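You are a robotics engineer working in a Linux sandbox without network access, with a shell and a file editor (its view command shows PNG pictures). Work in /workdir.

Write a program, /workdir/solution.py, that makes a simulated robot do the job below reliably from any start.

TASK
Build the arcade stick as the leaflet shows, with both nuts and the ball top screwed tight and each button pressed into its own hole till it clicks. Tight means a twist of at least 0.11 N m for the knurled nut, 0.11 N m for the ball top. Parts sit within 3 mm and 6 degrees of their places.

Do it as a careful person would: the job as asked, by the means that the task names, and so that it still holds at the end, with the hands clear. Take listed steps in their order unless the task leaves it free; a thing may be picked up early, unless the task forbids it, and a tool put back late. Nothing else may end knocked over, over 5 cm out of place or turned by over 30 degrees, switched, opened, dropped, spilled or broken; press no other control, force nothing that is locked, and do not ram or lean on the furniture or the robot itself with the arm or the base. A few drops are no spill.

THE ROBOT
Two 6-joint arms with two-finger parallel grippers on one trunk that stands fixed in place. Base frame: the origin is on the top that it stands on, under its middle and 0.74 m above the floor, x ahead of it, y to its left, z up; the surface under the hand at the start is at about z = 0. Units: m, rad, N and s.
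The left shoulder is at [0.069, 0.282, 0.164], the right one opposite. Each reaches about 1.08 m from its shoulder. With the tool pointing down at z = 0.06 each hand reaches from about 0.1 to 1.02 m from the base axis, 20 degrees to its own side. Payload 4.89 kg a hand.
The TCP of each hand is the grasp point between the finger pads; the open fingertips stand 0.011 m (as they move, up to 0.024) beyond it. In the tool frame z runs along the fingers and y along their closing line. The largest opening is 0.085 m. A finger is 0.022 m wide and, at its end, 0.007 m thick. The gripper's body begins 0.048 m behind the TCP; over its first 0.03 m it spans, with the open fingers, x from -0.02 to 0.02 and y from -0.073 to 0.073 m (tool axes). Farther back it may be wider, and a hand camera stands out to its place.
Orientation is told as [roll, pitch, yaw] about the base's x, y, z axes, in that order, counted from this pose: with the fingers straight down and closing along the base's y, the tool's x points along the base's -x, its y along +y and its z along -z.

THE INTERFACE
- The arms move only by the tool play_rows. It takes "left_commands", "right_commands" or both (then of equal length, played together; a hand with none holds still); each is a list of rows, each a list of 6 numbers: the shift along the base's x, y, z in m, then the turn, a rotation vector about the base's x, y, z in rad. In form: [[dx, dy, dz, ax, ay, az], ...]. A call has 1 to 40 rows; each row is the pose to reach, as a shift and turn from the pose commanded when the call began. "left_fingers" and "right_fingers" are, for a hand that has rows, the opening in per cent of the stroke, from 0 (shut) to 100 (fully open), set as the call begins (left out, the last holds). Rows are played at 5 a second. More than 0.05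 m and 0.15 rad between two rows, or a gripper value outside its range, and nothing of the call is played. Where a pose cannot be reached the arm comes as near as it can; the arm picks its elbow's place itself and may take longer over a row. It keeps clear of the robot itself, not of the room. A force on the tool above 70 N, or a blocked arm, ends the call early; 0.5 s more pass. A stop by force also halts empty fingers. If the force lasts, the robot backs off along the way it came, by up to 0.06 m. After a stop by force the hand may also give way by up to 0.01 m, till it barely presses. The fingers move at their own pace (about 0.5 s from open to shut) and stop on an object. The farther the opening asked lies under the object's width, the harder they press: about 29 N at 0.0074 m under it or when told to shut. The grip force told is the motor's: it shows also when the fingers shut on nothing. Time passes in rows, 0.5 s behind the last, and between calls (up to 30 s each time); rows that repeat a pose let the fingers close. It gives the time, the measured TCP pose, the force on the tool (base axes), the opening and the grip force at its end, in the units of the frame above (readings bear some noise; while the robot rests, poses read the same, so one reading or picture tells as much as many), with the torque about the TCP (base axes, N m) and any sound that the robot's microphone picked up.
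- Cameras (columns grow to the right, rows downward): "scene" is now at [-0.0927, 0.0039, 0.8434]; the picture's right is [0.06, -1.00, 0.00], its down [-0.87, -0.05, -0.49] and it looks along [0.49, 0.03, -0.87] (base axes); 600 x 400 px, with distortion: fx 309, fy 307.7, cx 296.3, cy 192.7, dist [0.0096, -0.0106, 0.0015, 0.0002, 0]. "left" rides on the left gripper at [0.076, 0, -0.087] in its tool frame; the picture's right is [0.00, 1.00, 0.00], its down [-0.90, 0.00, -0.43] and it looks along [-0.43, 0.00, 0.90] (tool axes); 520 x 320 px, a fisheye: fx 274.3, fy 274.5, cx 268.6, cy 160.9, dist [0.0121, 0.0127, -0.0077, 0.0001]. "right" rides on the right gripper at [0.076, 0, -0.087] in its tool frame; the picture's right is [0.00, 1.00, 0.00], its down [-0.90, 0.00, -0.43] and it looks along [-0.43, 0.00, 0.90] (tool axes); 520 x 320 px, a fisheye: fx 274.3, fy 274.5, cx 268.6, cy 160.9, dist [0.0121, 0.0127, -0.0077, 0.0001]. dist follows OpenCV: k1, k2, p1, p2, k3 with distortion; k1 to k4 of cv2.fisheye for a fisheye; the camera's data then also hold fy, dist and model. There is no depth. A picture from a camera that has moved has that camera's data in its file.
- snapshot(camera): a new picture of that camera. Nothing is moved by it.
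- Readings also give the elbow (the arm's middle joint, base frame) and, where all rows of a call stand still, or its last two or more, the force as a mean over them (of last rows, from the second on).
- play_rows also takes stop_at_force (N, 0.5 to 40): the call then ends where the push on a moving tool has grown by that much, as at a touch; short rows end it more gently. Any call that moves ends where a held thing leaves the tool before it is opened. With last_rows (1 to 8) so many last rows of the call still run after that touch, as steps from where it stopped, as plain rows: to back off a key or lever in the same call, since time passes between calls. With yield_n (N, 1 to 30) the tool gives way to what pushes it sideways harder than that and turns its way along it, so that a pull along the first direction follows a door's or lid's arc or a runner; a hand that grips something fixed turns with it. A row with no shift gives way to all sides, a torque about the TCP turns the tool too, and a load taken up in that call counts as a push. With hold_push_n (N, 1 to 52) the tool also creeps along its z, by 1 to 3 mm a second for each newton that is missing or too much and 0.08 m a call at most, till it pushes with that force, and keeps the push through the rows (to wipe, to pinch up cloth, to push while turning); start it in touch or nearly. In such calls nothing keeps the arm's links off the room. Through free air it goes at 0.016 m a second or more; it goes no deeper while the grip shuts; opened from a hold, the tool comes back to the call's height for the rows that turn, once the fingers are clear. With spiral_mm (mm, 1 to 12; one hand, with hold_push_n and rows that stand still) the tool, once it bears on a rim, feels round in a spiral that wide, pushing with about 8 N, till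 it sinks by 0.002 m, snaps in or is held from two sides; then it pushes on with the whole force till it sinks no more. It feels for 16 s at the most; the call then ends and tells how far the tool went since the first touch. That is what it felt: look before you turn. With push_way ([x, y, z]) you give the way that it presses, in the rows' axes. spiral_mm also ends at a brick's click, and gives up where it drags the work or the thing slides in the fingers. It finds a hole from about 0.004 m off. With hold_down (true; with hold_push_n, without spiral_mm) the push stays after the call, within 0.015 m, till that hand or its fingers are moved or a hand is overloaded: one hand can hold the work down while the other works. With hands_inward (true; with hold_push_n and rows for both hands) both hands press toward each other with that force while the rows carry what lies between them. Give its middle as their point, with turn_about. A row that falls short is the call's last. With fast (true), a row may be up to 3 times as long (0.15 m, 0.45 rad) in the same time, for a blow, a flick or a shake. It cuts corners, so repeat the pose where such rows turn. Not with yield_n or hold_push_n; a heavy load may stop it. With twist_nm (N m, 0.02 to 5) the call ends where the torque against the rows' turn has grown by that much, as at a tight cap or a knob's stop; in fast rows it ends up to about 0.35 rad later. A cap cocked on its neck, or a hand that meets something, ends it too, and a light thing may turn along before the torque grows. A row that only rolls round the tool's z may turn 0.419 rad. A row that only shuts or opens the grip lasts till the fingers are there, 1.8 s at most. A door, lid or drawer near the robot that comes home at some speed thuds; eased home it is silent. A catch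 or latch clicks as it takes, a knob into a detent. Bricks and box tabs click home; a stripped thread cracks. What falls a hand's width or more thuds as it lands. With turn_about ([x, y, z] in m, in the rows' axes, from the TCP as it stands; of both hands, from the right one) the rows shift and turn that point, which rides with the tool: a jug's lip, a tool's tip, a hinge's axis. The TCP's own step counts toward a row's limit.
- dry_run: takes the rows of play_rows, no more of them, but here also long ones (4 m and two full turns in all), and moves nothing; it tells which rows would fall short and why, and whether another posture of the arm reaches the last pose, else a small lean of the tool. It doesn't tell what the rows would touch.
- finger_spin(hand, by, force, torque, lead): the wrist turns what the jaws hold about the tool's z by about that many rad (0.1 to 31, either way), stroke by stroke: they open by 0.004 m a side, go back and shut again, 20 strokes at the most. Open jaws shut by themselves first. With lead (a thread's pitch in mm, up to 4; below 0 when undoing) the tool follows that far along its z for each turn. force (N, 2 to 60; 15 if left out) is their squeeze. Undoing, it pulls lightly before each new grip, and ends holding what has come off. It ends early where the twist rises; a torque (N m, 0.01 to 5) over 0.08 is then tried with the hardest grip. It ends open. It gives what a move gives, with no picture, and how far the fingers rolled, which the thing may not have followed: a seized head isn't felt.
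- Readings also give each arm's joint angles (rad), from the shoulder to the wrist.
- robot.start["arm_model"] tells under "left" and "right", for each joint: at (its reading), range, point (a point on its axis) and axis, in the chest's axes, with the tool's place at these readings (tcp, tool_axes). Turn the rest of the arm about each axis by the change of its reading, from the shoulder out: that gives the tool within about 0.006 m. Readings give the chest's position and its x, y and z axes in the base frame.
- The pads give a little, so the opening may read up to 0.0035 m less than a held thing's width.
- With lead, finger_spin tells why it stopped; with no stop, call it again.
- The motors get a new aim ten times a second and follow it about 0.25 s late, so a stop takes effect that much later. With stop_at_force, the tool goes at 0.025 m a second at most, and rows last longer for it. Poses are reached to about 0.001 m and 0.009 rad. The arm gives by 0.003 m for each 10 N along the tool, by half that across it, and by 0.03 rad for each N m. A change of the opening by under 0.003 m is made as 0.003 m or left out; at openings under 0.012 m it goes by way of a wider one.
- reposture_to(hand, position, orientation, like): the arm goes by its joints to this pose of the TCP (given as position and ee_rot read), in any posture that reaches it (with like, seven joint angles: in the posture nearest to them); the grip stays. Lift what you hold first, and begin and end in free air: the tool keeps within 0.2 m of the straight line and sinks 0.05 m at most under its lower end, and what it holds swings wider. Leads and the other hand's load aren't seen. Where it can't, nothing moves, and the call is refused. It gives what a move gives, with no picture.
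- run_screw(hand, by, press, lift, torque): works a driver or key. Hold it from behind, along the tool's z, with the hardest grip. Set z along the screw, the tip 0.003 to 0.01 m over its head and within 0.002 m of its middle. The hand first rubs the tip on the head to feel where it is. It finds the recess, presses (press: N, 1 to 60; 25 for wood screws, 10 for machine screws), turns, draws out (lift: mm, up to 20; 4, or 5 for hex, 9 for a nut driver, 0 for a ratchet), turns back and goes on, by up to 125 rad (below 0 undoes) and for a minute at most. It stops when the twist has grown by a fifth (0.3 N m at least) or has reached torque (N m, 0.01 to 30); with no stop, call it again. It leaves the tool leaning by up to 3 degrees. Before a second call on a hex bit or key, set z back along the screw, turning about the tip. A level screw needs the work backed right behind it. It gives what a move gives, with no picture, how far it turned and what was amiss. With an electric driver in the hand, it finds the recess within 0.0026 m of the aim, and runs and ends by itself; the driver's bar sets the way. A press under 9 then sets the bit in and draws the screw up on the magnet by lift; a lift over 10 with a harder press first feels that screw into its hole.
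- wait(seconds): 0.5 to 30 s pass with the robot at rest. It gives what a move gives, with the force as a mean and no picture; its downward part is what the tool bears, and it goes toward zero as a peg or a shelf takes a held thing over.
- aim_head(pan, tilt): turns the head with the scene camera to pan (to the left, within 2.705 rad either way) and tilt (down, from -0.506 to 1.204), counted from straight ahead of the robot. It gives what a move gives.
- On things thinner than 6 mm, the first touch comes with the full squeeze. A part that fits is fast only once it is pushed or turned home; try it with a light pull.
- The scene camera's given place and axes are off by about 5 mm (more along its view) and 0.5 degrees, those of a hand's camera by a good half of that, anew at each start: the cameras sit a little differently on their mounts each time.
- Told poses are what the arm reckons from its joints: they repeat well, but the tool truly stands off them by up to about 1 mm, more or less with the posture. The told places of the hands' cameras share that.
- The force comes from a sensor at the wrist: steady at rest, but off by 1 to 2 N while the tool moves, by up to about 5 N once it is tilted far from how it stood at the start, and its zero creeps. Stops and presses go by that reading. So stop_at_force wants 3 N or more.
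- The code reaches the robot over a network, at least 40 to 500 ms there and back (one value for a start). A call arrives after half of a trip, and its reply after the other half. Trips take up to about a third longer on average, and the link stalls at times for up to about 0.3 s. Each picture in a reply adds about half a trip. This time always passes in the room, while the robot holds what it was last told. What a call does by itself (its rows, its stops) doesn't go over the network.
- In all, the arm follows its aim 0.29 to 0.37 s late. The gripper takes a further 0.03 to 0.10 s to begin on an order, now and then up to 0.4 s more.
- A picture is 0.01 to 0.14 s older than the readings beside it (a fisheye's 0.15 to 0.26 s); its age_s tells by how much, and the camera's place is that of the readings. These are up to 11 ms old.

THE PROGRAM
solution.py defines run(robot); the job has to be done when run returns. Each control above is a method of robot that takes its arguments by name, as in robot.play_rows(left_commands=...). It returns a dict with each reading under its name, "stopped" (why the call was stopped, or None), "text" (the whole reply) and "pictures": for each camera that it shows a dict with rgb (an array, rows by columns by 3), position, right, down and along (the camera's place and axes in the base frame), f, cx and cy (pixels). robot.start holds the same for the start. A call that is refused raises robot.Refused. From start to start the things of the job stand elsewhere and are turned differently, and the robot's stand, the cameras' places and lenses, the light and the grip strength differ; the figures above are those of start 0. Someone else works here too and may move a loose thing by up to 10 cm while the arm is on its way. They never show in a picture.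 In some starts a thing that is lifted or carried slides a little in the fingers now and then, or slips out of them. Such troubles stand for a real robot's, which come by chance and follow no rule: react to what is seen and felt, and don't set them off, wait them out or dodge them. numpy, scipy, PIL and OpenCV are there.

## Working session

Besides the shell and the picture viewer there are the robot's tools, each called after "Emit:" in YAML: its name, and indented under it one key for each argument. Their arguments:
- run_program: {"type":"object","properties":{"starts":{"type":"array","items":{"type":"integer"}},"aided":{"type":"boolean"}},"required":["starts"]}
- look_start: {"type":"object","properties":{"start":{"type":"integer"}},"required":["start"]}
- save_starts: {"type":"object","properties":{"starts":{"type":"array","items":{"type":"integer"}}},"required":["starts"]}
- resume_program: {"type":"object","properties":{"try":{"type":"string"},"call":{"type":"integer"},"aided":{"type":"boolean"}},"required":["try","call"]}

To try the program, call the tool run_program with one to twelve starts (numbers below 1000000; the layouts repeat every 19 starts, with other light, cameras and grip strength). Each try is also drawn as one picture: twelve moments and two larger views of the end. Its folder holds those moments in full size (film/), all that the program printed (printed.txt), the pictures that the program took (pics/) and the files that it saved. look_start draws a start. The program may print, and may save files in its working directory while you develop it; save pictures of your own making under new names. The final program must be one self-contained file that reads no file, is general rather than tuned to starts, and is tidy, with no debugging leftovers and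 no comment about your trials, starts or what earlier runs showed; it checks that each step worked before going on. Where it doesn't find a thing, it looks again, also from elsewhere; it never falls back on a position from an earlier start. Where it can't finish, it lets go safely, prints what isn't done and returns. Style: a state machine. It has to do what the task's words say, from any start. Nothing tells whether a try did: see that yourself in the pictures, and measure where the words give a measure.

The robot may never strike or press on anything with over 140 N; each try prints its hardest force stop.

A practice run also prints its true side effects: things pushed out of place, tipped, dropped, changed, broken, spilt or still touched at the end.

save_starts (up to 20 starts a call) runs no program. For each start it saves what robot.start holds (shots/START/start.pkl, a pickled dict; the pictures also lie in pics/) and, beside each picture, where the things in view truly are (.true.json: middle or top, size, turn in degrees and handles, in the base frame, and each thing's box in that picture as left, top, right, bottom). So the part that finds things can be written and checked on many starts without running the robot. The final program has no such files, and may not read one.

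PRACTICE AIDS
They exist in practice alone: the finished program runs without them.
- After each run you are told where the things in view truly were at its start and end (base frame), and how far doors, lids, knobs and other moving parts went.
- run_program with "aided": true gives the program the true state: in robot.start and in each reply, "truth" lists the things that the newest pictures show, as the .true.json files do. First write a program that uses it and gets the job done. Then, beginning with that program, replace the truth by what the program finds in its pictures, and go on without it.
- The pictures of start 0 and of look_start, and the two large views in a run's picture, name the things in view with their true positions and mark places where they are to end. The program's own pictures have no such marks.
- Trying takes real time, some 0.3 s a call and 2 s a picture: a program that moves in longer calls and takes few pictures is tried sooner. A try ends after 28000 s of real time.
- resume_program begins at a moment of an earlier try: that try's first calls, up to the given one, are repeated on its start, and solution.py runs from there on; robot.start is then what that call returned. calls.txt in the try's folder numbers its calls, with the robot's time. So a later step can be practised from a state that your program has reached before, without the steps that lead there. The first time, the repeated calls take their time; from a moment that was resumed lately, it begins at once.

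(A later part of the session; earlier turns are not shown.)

Emit:
run_program:
  starts: [0,1,2,7]
  aided: true

```text
start 0: the program ran to its end; ended at 261 s after 186 calls; force stops 0; side effects: none; picture: runs/019_start0/film.png
truly, at the start (base frame, m): arcade stick case middle [0.363, 0.0, 0.034], turned -91.0 degrees; lever unit middle [0.43, 0.214, 0.041], turned 72.0 degrees; shaft cover middle [0.285, 0.328, 0.02], turned -167.0 degrees; dust washer middle [0.376, 0.3, 0.018], turned -91.0 degrees; knurled nut middle [0.25, 0.185, 0.012], turned -116.0 degrees; knurled nut middle [0.25, 0.257, 0.012], turned -145.0 degrees; ball top middle [0.435, 0.313, 0.021], turned -19.0 degrees; small start button middle [0.489, 0.035, 0.019], turned -68.0 degrees; green arcade button middle [0.464, -0.312, 0.019], turned 59.0 degrees; yellow arcade button middle [0.36, -0.185, 0.019], turned -91.0 degrees; red arcade button middle [0.249, -0.235, 0.019], turned 115.0 degrees; white arcade button middle [0.241, -0.301, 0.019], turned 163.0 degrees; blue arcade button middle [0.285, -0.184, 0.019], turned -91.0 degrees; orange arcade button middle [0.39, -0.31, 0.019], turned 143.0 degrees; arcade stick leaflet middle [0.625, 0.0, 0.133], turned -90.0 degrees; microfibre cloth middle [0.453, 0.472, 0.019], its own corners [[0.443, 0.539, 0.001], [0.343, 0.473, 0.01], [0.379, 0.451, 0.049], [0.596, 0.472, 0.001]], 28% lying open
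truly, at the end (base frame, m): arcade stick case middle [0.363, 0.0, 0.034], turned -91.0 degrees; lever unit middle [0.43, 0.214, 0.041], turned 72.0 degrees; shaft cover middle [0.285, 0.328, 0.02], turned -167.0 degrees; dust washer middle [0.328, 0.253, 0.006], turned -100.0 degrees; knurled nut middle [0.25, 0.185, 0.012], turned -116.0 degrees; knurled nut middle [0.25, 0.257, 0.012], turned -145.0 degrees; ball top middle [0.435, 0.313, 0.021], turned -19.0 degrees; small start button middle [0.489, 0.035, 0.019], turned -68.0 degrees; green arcade button middle [0.464, -0.312, 0.019], turned 59.0 degrees; yellow arcade button middle [0.36, -0.185, 0.019], turned -91.0 degrees; red arcade button middle [0.249, -0.235, 0.019], turned 115.0 degrees; white arcade button middle [0.241, -0.301, 0.019], turned 163.0 degrees; blue arcade button middle [0.285, -0.184, 0.019], turned -91.0 degrees; orange arcade button middle [0.39, -0.31, 0.019], turned 143.0 degrees; microfibre cloth middle [0.453, 0.472, 0.019], its own corners [[0.443, 0.539, 0.001], [0.343, 0.473, 0.01], [0.379, 0.451, 0.049], [0.596, 0.472, 0.001]], 28% lying open; grey job tray middle [0.363, 0.0, 0.011], turned -91.0 degrees

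start 1: the program ran to its end; ended at 296 s after 203 calls; force stops 0; side effects: none; picture: runs/019_start1/film.png
truly, at the start (base frame, m): arcade stick case middle [0.37, 0.05, 0.034], turned -90.0 degrees; lever unit middle [0.42, 0.25, 0.041], turned -90.0 degrees; dust washer middle [0.38, 0.35, 0.018], turned -90.0 degrees; knurled nut middle [0.271, 0.26, 0.012], turned 93.0 degrees; knurled nut middle [0.244, 0.353, 0.012], turned -91.0 degrees; ball top middle [0.487, 0.369, 0.021], turned -14.0 degrees; small start button middle [0.493, -0.05, 0.019], turned 59.0 degrees; green arcade button middle [0.42, -0.291, 0.019], turned -146.0 degrees; yellow arcade button middle [0.37, -0.135, 0.019], turned -90.0 degrees; red arcade button middle [0.295, -0.199, 0.019], turned -90.0 degrees; white arcade button middle [0.122, -0.255, 0.014], turned -104.0 degrees; blue arcade button middle [0.26, -0.134, 0.019], turned 89.0 degrees; orange arcade button middle [0.48, -0.254, 0.019], turned -170.0 degrees; arcade stick leaflet middle [0.625, 0.05, 0.133], turned -90.0 degrees; microfibre cloth middle [0.453, 0.522, 0.019], its own corners [[0.443, 0.589, 0.001], [0.343, 0.523, 0.01], [0.379, 0.501, 0.049], [0.596, 0.522, 0.001]], 28% lying open; grey job tray middle [0.37, 0.05, 0.011], turned -90.0 degrees
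truly, at the end (base frame, m): arcade stick case middle [0.37, 0.05, 0.034], turned -90.0 degrees; lever unit middle [0.42, 0.25, 0.041], turned -90.0 degrees; shaft cover middle [0.222, 0.437, 0.015], turned 95.0 degrees; dust washer middle [0.316, 0.296, 0.006], turned -100.0 degrees; knurled nut middle [0.271, 0.26, 0.012], turned 93.0 degrees; knurled nut middle [0.244, 0.353, 0.012], turned -91.0 degrees; ball top middle [0.487, 0.369, 0.021], turned -14.0 degrees; small start button middle [0.493, -0.05, 0.019], turned 59.0 degrees; green arcade button middle [0.42, -0.291, 0.019], turned -146.0 degrees; yellow arcade button middle [0.37, -0.135, 0.019], turned -90.0 degrees; red arcade button middle [0.295, -0.199, 0.019], turned -90.0 degrees; white arcade button middle [0.122, -0.255, 0.014], turned -104.0 degrees; blue arcade button middle [0.26, -0.134, 0.019], turned 89.0 degrees; orange arcade button middle [0.48, -0.254, 0.019], turned -170.0 degrees; grey job tray middle [0.37, 0.05, 0.011], turned -90.0 degrees; microfibre cloth middle [0.453, 0.522, 0.019], its own corners [[0.443, 0.589, 0.001], [0.343, 0.523, 0.01], [0.379, 0.501, 0.049], [0.596, 0.522, 0.001]], 28% lying open

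start 2: the program ran to its end; ended at 346 s after 198 calls; force stops 7, the hardest at 70 N; side effects: none; picture: runs/019_start2/film.png
truly, at the start (base frame, m): arcade stick case middle [0.32, 0.0, 0.034], turned -90.0 degrees; lever unit middle [0.367, 0.175, 0.041], turned 92.0 degrees; shaft cover middle [0.187, 0.243, 0.02], turned 69.0 degrees; dust washer middle [0.33, 0.3, 0.018], turned -90.0 degrees; knurled nut middle [0.218, 0.192, 0.012], turned 23.0 degrees; knurled nut middle [0.27, 0.262, 0.012], turned -99.0 degrees; ball top middle [0.445, 0.298, 0.021], turned 146.0 degrees; small start button middle [0.387, -0.19, 0.019], turned -100.0 degrees; green arcade button middle [0.372, -0.303, 0.019], turned -35.0 degrees; yellow arcade button middle [0.32, -0.185, 0.019], turned -90.0 degrees; red arcade button middle [0.189, -0.256, 0.019], turned -124.0 degrees; white arcade button middle [0.245, -0.389, 0.014], turned 8.0 degrees; blue arcade button middle [0.224, -0.188, 0.019], turned 57.0 degrees; orange arcade button middle [0.444, -0.325, 0.019], turned 63.0 degrees; arcade stick leaflet middle [0.575, 0.0, 0.133], turned -90.0 degrees; microfibre cloth middle [0.403, 0.472, 0.019], its own corners [[0.393, 0.539, 0.001], [0.293, 0.473, 0.01], [0.329, 0.451, 0.049], [0.546, 0.472, 0.001]], 28% lying open
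truly, at the end (base frame, m): arcade stick case middle [0.32, 0.0, 0.034], turned -90.0 degrees; lever unit middle [0.367, 0.175, 0.041], turned 92.0 degrees; shaft cover middle [0.187, 0.243, 0.02], turned 69.0 degrees; dust washer middle [0.374, 0.255, 0.006], turned -101.0 degrees; knurled nut middle [0.218, 0.192, 0.012], turned 23.0 degrees; knurled nut middle [0.27, 0.262, 0.012], turned -99.0 degrees; ball top middle [0.445, 0.298, 0.021], turned 146.0 degrees; small start button middle [0.387, -0.19, 0.019], turned -100.0 degrees; green arcade button middle [0.372, -0.303, 0.019], turned -35.0 degrees; yellow arcade button middle [0.32, -0.185, 0.019], turned -90.0 degrees; red arcade button middle [0.189, -0.256, 0.019], turned -124.0 degrees; white arcade button middle [0.245, -0.389, 0.014], turned 8.0 degrees; blue arcade button middle [0.224, -0.188, 0.019], turned 57.0 degrees; orange arcade button middle [0.444, -0.325, 0.019], turned 63.0 degrees; microfibre cloth middle [0.403, 0.472, 0.019], its own corners [[0.393, 0.539, 0.001], [0.293, 0.473, 0.01], [0.329, 0.451, 0.049], [0.546, 0.472, 0.001]], 28% lying open; grey job tray middle [0.32, 0.0, 0.011], turned -90.0 degrees

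start 7: the program ran to its end; ended at 505 s after 322 calls; force stops 7, the hardest at 70 N; side effects: none; picture: runs/019_start7/film.png
truly, at the start (base frame, m): arcade stick case middle [0.37, 0.0, 0.034], turned -90.0 degrees; lever unit middle [0.469, 0.218, 0.041], turned 176.0 degrees; shaft cover middle [0.262, 0.296, 0.02], turned 123.0 degrees; dust washer middle [0.38, 0.3, 0.018], turned -90.0 degrees; knurled nut middle [0.164, 0.196, 0.007], turned -105.0 degrees; knurled nut middle [0.309, 0.224, 0.012], turned -76.0 degrees; ball top middle [0.478, 0.341, 0.021], turned 23.0 degrees; small start button middle [0.485, -0.19, 0.019], turned -114.0 degrees; green arcade button middle [0.343, -0.34, 0.019], turned -84.0 degrees; yellow arcade button middle [0.498, -0.099, 0.019], turned 0.0 degrees; red arcade button middle [0.269, -0.247, 0.019], turned -169.0 degrees; white arcade button middle [0.204, -0.385, 0.014], turned 67.0 degrees; blue arcade button middle [0.295, -0.185, 0.019], turned -90.0 degrees; orange arcade button middle [0.415, -0.282, 0.019], turned -39.0 degrees; arcade stick leaflet middle [0.625, 0.0, 0.133], turned -90.0 degrees; grey job tray middle [0.37, 0.0, 0.011], turned -90.0 degrees
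truly, at the end (base frame, m): arcade stick case middle [0.37, 0.0, 0.034], turned -90.0 degrees; lever unit middle [0.469, 0.218, 0.041], turned 176.0 degrees; shaft cover middle [0.262, 0.296, 0.02], turned 123.0 degrees; dust washer middle [0.275, 0.178, 0.006], turned -115.0 degrees; knurled nut middle [0.164, 0.196, 0.007], turned -105.0 degrees; knurled nut middle [0.309, 0.224, 0.012], turned -76.0 degrees; ball top middle [0.478, 0.341, 0.021], turned 23.0 degrees; small start button middle [0.485, -0.19, 0.019], turned -114.0 degrees; green arcade button middle [0.343, -0.34, 0.019], turned -84.0 degrees; yellow arcade button middle [0.498, -0.099, 0.019], turned 0.0 degrees; red arcade button middle [0.269, -0.247, 0.019], turned -169.0 degrees; white arcade button middle [0.204, -0.385, 0.014], turned 67.0 degrees; blue arcade button middle [0.295, -0.185, 0.019], turned -90.0 degrees; orange arcade button middle [0.415, -0.282, 0.019], turned -39.0 degrees; microfibre cloth middle [0.453, 0.472, 0.019], its own corners [[0.443, 0.539, 0.001], [0.343, 0.473, 0.01], [0.379, 0.451, 0.049], [0.596, 0.472, 0.001]], 28% lying open; grey job tray middle [0.37, 0.0, 0.011], turned -90.0 degrees
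flat: the left arm stopped short (None)
pick: the fingers closed to 0.0 mm on the dust washer
pick: the fingers closed to 0.0 mm on the dust washer
pick: the fingers closed to 0.0 mm on the dust washer
pick: the fingers closed to 35.2 mm on the dust washer
Not done: dust washer
```

```bash
cd /workdir; grep -h "TRIAL\|ERR" runs/019*/log.txt | cut -c1-220
```

```text
TRIAL (15, 0, 0) h0 -0.1 37.5:37.5/0.2/0.1 36.5:36.4/0.3/0.1 35.5:36.4/-0.1/1.6 UP14,0 34.5:36.1/0.3/27.8 UP14,0 33.0:36.4/0.0/19.0 UP14,0
ERR the left arm stopped short (stopped in row 4 (left hand): the held thing left the tool; the commanded pose is now the measured one)
TRIAL (30, 0, 0) h0 0.6 37.5:37.5/-0.2/0.1 36.5:36.4/-0.2/0.0 35.5:36.4/-0.1/1.4 UP13,0 34.5:36.4/-0.1/15.1! 33.0:33.3/1.4/0.0!
TRIAL (45, 0, 0) h0 0.1 37.5:37.2/0.3/0.0 36.5:36.4/0.2/0.7 UP14,0 35.5:36.4/-0.1/2.7 UP14,0 34.5:36.4/0.1/18.0 UP14,0 33.0:36.4/-0.1/18.8 UP14,0
ERR no way for the left arm
TRIAL (15, 5, 0) h0 -0.1 37.5:37.6/-0.2/0.1 36.5:36.8/-0.2/0.4! 35.5:36.4/-0.0/2.9 UP12,0 34.5:36.4/-0.2/18.0 UP13,0 33.0:36.4/-0.3/18.4 UP13,0
TRIAL (30, 5, 0) h0 -0.2 37.5:38.0/0.1/0.1 36.5:36.4/-0.0/3.2 UP13,0 35.5:36.4/0.1/6.3 UP12,0 34.5:36.4/-0.0/17.0 UP13,0 33.0:36.4/-0.1/18.5 UP12,0
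TRIAL (45, 5, 0) h0 0.3 37.5:37.6/-0.2/0.4 36.5:36.8/-0.2/0.4 UP12,0 35.5:36.4/-0.3/0.8 UP12,0 34.5:36.4/-0.3/17.7 UP12,0 33.0:36.4/-0.6/17.9 UP12,0
ERR no way for the left arm
ERR the left arm stopped short (stopped in row 5 (left hand): the held thing left the tool; the commanded pose is now the measured one)
TRIAL (0, 15, 0) h0 -0.2 37.5:38.1/0.3/0.0! 36.5:34.8/1.3/3.1! 35.5:33.7/1.7/0.1! 34.5:34.3/1.3/4.1 33.0:33.7/1.6/0.0!
ERR the left arm stopped short (None)
ERR the left arm stopped short (None)
ERR the left arm stopped short (None)
TRIAL (0, 30, 0) h0 -0.2 37.5:36.1/0.4/2.0! 36.5:36.1/0.7/8.6! 35.5:27.3/2.5/5.9! 34.5:32.8/1.5/6.3! 33.0:33.2/1.8/0.1!
ERR the left arm stopped short (stopped in row 1 (left hand): the force on the tool passed its limit at 70 N (the readings are from after the stop); the commanded pose is now the measured one)
TRIAL (30, 15, 0) h0 -0.1 37.5:36.3/0.3/5.6! UP14,0 36.5:36.3/0.1/9.5 UP10,1 35.5:36.3/0.1/1.9 UP9,1 34.5:36.3/-0.0/20.3! UP14,0 33.0:36.3/-0.3/20.4!
ERR no way for the left arm
TRIAL (30, 0, 22) h0 9.5 39.5:40.0/-0.1/1.6 38.5:38.4/0.6/0.1 37.5:37.8/0.3/0.7 36.5:36.5/0.6/0.1 35.0:35.5/0.4/0.0
ERR the left arm stopped short (None)
```

```bash
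cd /workdir && ls dev runs && wc -l dev/s*.py && cat dev/build.sh
```

```text
dev:
base.py
build.sh
cal0_left.pkl
cal0_right.pkl
calib0.py
devjob.py
e1.py
e2.py
e3.py
e4.py
ed.py
last.sh
lg.sh
old
pv.py
s1_core.py
s2_parts.py
s3_room.py
s4_arm.py
s5_plan.py
s6_job.py
s9_dev.py
t1.py
t2.py
table.py
vis.py
x1.py
zoom.py

runs:
002_start0
003_start11
004_start0
005_start0
006_start0
007_start0
008_start11
008_start18
008_start4
009_start12
009_start3
009_start6
010_start12
010_start3
010_start6
011_start0
011_start3
012_start1
012_start11
012_start12
012_start13
012_start14
012_start18
012_start4
012_start6
013_start10
013_start11
013_start12
013_start13
013_start14
013_start15
013_start16
013_start17
013_start18
013_start2
013_start5
013_start6
014_start0
014_start1
014_start7
014_start8
015_start0
015_start1
015_start2
015_start7
016_start0
016_start1
016_start2
016_start7
017_start1900
017_start1901
017_start1903
017_start1904
017_start1907
017_start1908
017_start1909
017_start1911
017_start1912
017_start1913
017_start1915
017_start1918
018_start0
018_start13
018_start2
018_start3
018_start7
018_start9
019_start0
019_start1
019_start2
019_start7
   298 dev/s1_core.py
   262 dev/s2_parts.py
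   260 dev/s3_room.py
   226 dev/s4_arm.py
   193 dev/s5_plan.py
   574 dev/s6_job.py
    97 dev/s9_dev.py
  1910 total
#!/bin/sh
# build.sh            -> final;  build.sh dev "nospin=True" -> with logging
cd /workdir; cat dev/s1_core.py dev/s2_parts.py dev/s3_room.py dev/s4_arm.py dev/s5_plan.py dev/s6_job.py > solution.py
if [ "$1" = dev ]; then sed "s/^#OPT/OPT.update($2)/" dev/s9_dev.py >> solution.py; fi
python3 -m py_compile solution.py
```

```bash
cd /workdir && cat dev/s1_core.py
```

```text
"""Builds the arcade stick: lever unit, nuts, shaft cover, dust washer, ball top, buttons."""
import functools
import itertools
import math
from collections import namedtuple

import cv2
import numpy as np
from scipy.optimize import least_squares
from scipy.spatial.transform import Rotation

MM = 1e-3
UP = np.array([0.0, 0.0, 1.0])
HANDS = ("left", "right")
SIDE = {"left": 1.0, "right": -1.0}

# The gripper. A hand's attitude is its turn from "fingers down, closing along y".
CAMERA_AT = np.array([-0.0763, 0.0, 0.0867])
STROKE = 0.085


class Trouble(Exception):
    """A step did not work as planned."""


def turn(vector):
    return Rotation.from_rotvec(vector).as_matrix()


def turn_vector(matrix):
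    return Rotation.from_matrix(matrix).as_rotvec()


def yawed(angle):
    return turn([0.0, 0.0, angle])


def wrap(angle, period=2 * math.pi):
    return (angle + period / 2) % period - period / 2


def unit(vector):
    return vector / np.maximum(np.linalg.norm(vector, axis=-1, keepdims=True), 1e-12)


def heading(angle):
    angle = np.asarray(angle, float)
    return np.stack([np.cos(angle), np.sin(angle), np.zeros_like(angle)], -1)


def at_height(point, z):
    return np.array([point[0], point[1], z])


def upright_axes(axis):
    """Axes whose third one is `axis`, by the shortest turn from the base's."""
    pivot = np.cross(UP, axis)
    return turn((unit(pivot) if pivot.any() else np.eye(3)[0]) * angle_between(UP, axis))


def angle_between(first, second):
    return np.arccos(np.clip((first * second).sum(-1), -1.0, 1.0))


def leaning(yaw, tilt):
    """The attitude whose back leans toward the heading `yaw`, with the camera on its upper side."""
    return yawed(yaw) @ turn([0.0, tilt, 0.0])


def circle(radius, z, count=40):
    return radius * heading(np.arange(count) * 2 * math.pi / count) + z * UP


def tip_depth(opening):
    """How far the fingertips stand beyond the TCP at this opening."""
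    return math.sqrt(0.057 ** 2 - (opening / 2 - 0.0055) ** 2) - 0.0325


def finger_points(opening, side):
    """Points on the faces of one finger and its links, from the TCP in the hand's axes."""
    levels = ((0, 11, 7), (6, 11, 13), (14, 11, 13), (24, 11, 13), (36, 11, 15), (42, 14, 36), (56, 19, 38))
    return np.array([(x * half * MM, side * (opening / 2 + y * thickness * MM), rise * MM - tip_depth(opening))
                     for rise, half, thickness in levels for x in (-1, -0.5, 0, 0.5, 1) for y in (0, 0.5, 1)])


@functools.lru_cache(maxsize=32)
def hand_points(opening):
    """Points on the fingers, the gripper's body, the wrist and the camera."""
    body = [(x, y, 0.048) for x in (-0.02, 0.02) for y in np.linspace(-0.073, 0.073, 9)]
    camera = [(x, y, z) for x, z in ((-0.052, 0.075), (-0.076, 0.075), (-0.100, 0.075), (-0.112, 0.11))
              for y in (-0.024, 0, 0.024)]
    wrist = [circle(radius * MM, z * MM, 14) for radius, z in ((42, 80), (50, 105), (56, 130), (60, 155), (62, 180))]
    return np.vstack([finger_points(opening, 1), finger_points(opening, -1), body, camera, *wrist])


# ---------------------------------------------------------------- cameras

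class View:
    """A picture with its camera; `mount` is the measured error of the camera's mounting."""

    def __init__(self, picture, mount=None):
        self.picture = picture
        self.rgb = np.asarray(picture["rgb"], np.float32)
        self.free = np.ones(self.rgb.shape[:2], np.float32)
        axes = np.stack([picture["right"], picture["down"], picture["along"]], 1)
        self.axes = Rotation.from_matrix(axes).as_matrix()
        self.eye = np.array(picture["position"], float)
        if mount is not None:
            self.eye = self.eye + self.axes @ mount[:3]
            self.axes = self.axes @ turn(mount[3:])
        self.focal = np.array([picture["f"], picture.get("fy", picture["f"])])
        self.centre = np.array([picture["cx"], picture["cy"]])
        self.dist = np.array(picture.get("dist", [0.0] * 5))
        self.fisheye = picture.get("model") == "fisheye"

    def _bend(self, square):
        k = self.dist
        if self.fisheye:
            return 1 + square * (k[0] + square * (k[1] + square * (k[2] + square * k[3])))
        return 1 + square * (k[0] + square * (k[1] + square * k[4]))

    def pixels(self, points):
        local = (np.asarray(points, float) - self.eye) @ self.axes
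        radius = np.maximum(np.hypot(local[..., 0], local[..., 1]), 1e-12)
        angle = np.minimum(np.arctan2(radius, local[..., 2]), 1.35 if self.fisheye else 1.05)
        reach = angle if self.fisheye else np.tan(angle)
        scale = reach * self._bend(reach * reach) / radius
        return local[..., :2] * scale[..., None] * self.focal + self.centre

    def rays(self, pixels):
        flat = (np.asarray(pixels, float) - self.centre) / self.focal
        bent = np.maximum(np.linalg.norm(flat, axis=-1), 1e-12)
        reach = bent
        for _ in range(6):
            reach = bent / self._bend(reach * reach)
        angle = reach if self.fisheye else np.arctan(reach)
        local = np.concatenate([flat * (np.sin(angle) / bent)[..., None], np.cos(angle)[..., None]], -1)
        return local @ self.axes.T

    def on_plane(self, pixels, z):
        rays = self.rays(pixels)
        return self.eye + rays * ((z - self.eye[2]) / np.minimum(rays[..., 2], -1e-3))[..., None]

    def inside(self, pixels, margin=2):
        rows, columns = self.rgb.shape[:2]
        return ((pixels[..., 0] >= margin) & (pixels[..., 0] <= columns - 1 - margin)
                & (pixels[..., 1] >= margin) & (pixels[..., 1] <= rows - 1 - margin))

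    def shows(self, pixels):
        """Whether the pixels are in the picture and not on the fingers."""
        return self.inside(pixels) & (sample(self.free, pixels) > 0.99)

    def mask(self, points):
        cv2.fillConvexPoly(self.free, cv2.convexHull(self.pixels(points).round().astype(np.int32)), 0)

    def grey(self):
        return self.rgb.mean(2)

    def plan_view(self, image, middle, half, step):
        """`image` laid onto the level plane through `middle`: rows run along x, columns along y."""
        x = middle[0] + np.arange(-half[0], half[0] + step / 2, step)
        y = middle[1] + np.arange(-half[1], half[1] + step / 2, step)
        points = np.stack(np.broadcast_arrays(x[:, None], y[None, :], middle[2]), -1)
        pixels = self.pixels(points)
        return sample(image, pixels), points, pixels


def sample(image, pixels):
    """The image's values at these pixels, interpolated."""
    grid = pixels.reshape(-1, pixels.shape[-2] if pixels.ndim > 1 else 1, 2).astype(np.float32)
    values = cv2.remap(image, grid, None, cv2.INTER_LINEAR, borderMode=cv2.BORDER_REPLICATE)
    return values.reshape(pixels.shape[:-1] + image.shape[2:])


# ---------------------------------------------------------------- the case

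PANEL_Z = 0.053
CASE_HALF = np.array([0.130, 0.085])
HOLES = {"green": (22, 8), "yellow": (59, 20), "red": (96, 16), "start": (-4, 58),
         "white": (22, -31), "blue": (59, -19), "orange": (96, -23)}
RING = {name: (15.2 if name == "start" else 18.2) * MM for name in HOLES}
WELL = np.array([-62.0, -8.0]) * MM
WELL_HALF = 25.4 * MM
STUD_REACH = 40 * MM
STUD_HEIGHT = 9 * MM


def placed(pose, local, lift=0.0):
    """Points of a level frame (x, y, z, yaw) in the base frame."""
    local = np.asarray(local, float)
    return (pose[:3] + lift * UP + local[..., :1] * heading(pose[3])
            + local[..., 1:2] * heading(pose[3] + math.pi / 2))


def localised(pose, points):
    return (points - pose[:3]) @ yawed(pose[3])[:, :2]


def hole(name):
    return np.array(HOLES[name]) * MM


def panel_outline(filled, with_well):
    """Rows of point, outward normal, middle, reach, roundness and fullness for the panel's dark marks."""
    around = heading(np.arange(48) * math.pi / 24)[:, :2]
    marks = [(hole(name) + around * RING[name], around, [*hole(name), RING[name], 1, name in filled])
             for name in HOLES if name != "white" or name not in filled]
    along = np.linspace(-0.021, 0.021, 16)[:, None]
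    for normal in heading(np.arange(4) * math.pi / 2)[:, :2] if with_well else ():
        points = WELL + normal * WELL_HALF + along * [-normal[1], normal[0]]
        marks.append((points, np.tile(normal, (16, 1)), [*WELL, WELL_HALF, 0, 0]))
    return np.vstack([np.column_stack([points, normals, np.tile(rest, (len(points), 1))])
                      for points, normals, rest in marks])


def panel_edges(view, pose, outline, span):
    """Pixels where the marks' edges are seen, each with its row of the outline."""
    offsets = np.linspace(-span, span, 41)
    pixels = view.pixels(placed(pose, outline[:, None, :2] + offsets[None, :, None] * outline[:, None, 2:4]))
    profile = sample(view.rgb.min(2), pixels)
    facing = ((localised(pose, view.eye) - outline[:, :2]) * outline[:, 2:4]).sum(1) > 0
    seen = view.shows(pixels).all(1) & (facing | (outline[:, 8] == 0))
    bright = profile[:, -6:].mean(1)
    dark = profile[:, 8:12].mean(1) if span < 0.003 else 0.35 * bright
    below = profile < ((bright + dark) / 2)[:, None]
    last = 40 - np.argmax(below[:, ::-1], 1)
    level = np.percentile(bright[seen], 75) if seen.any() else 0.0
    good = np.flatnonzero(seen & below.any(1) & (last < 35) & (dark < 0.6 * bright) & (bright > 0.65 * level)
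                          & (profile[:, -6:].min(1) > 0.85 * bright))
    last = last[good]
    share = ((bright + dark)[good] / 2 - profile[good, last]) / (profile[good, last + 1] - profile[good, last])
    return pixels[good, last] * (1 - share[:, None]) + pixels[good, last + 1] * share[:, None], outline[good]


def panel_misses(view, pose, pixels, outline):
    """How far (mm) the seen edges lie from the marks."""
    off = localised(pose, view.on_plane(pixels, pose[2])) - outline[:, 4:6]
    reach = np.where(outline[:, 7] > 0, np.linalg.norm(off, axis=1), (off * outline[:, 2:4]).sum(1))
    return (reach - outline[:, 6]) / MM


def fit_panel(view, pose, outline, free_height=False):
    """Refines the case's pose in one view; also gives the edge points that agree with it."""
    free = np.eye(4)[[0, 1, 2, 3] if free_height else [0, 1, 3]]
    for span in (0.007, 0.005, 0.0025, 0.0025):
        edges = panel_edges(view, pose, outline, span)
        result = least_squares(lambda x: np.r_[panel_misses(view, pose + x @ free, *edges), 10 * x],
                               np.zeros(len(free)), loss="cauchy", f_scale=span * 120, x_scale=MM)
        pose = pose + result.x @ free
    good = np.abs(result.fun[:-len(free)]) < (0.8 if free_height else 0.45)
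    return pose, (edges[0][good], edges[1][good])


def fit_mount(pictures, edges, pose):
    """The case's pose and the camera's mounting error that suit all views, and the typical miss (mm)."""
    def shifted(x):
        return np.array([pose[0] + x[0], pose[1] + x[1], PANEL_Z, pose[3] + x[2]])

    def misses(x):
        return np.concatenate([panel_misses(View(picture, x[3:]), shifted(x), *edge)
                               for picture, edge in zip(pictures, edges)] + [20 * x])

    result = least_squares(misses, np.zeros(9), loss="soft_l1", f_scale=0.3, x_scale=MM)
    return shifted(result.x), result.x[3:], float(np.median(np.abs(result.fun)))


def search_panel(view, filled, with_well, middle, half):
    """The case's rough pose, by matching the pattern of its holes in a plan view."""
    step = 2.5 * MM
    flat, points, _ = view.plan_view(view.rgb.min(2), at_height(middle, PANEL_Z), half, step)
    flat = np.log(flat + 25.0)
    grid = np.arange(-56, 57) * step
    grid = np.stack(np.broadcast_arrays(grid[:, None], grid[None, :], 0.0), -1)
    best = (-1.0, None)
    for yaw in np.radians(np.arange(0, 360, 3)):
        local = grid @ yawed(yaw)[:, :2]
        used = (np.abs(local[..., 0]) < 0.122) & (local[..., 1] > -0.055) & (local[..., 1] < 0.079)
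        dark = np.zeros_like(used)
        for name in HOLES:
            distance = np.linalg.norm(local - hole(name), axis=-1)
            if name != "white" or name not in filled:
                dark |= distance < RING[name]
            else:
                used &= distance > RING[name] + 0.003
        if with_well:
            dark |= np.abs(local - WELL).max(-1) < WELL_HALF
        else:
            used &= (np.abs(local - WELL) > [0.035, 0.055]).any(-1)
        weight = used.astype(np.float32)
        pattern = (weight * (dark[used].mean() - dark)).astype(np.float32)
        total, power, match = (cv2.matchTemplate(image, kernel, cv2.TM_CCORR) for image, kernel in
                               ((flat, weight), (flat * flat, weight), (flat, pattern)))
        spread = np.maximum(power - total ** 2 / weight.sum(), 0.02 * weight.sum())
        score = match / np.sqrt(spread * (pattern ** 2).sum())
        row, column = np.unravel_index(score.argmax(), score.shape)
        if score[row, column] > best[0]:
            best = (score[row, column], np.r_[points[row + 56, column + 56], wrap(yaw)])
    return best
```

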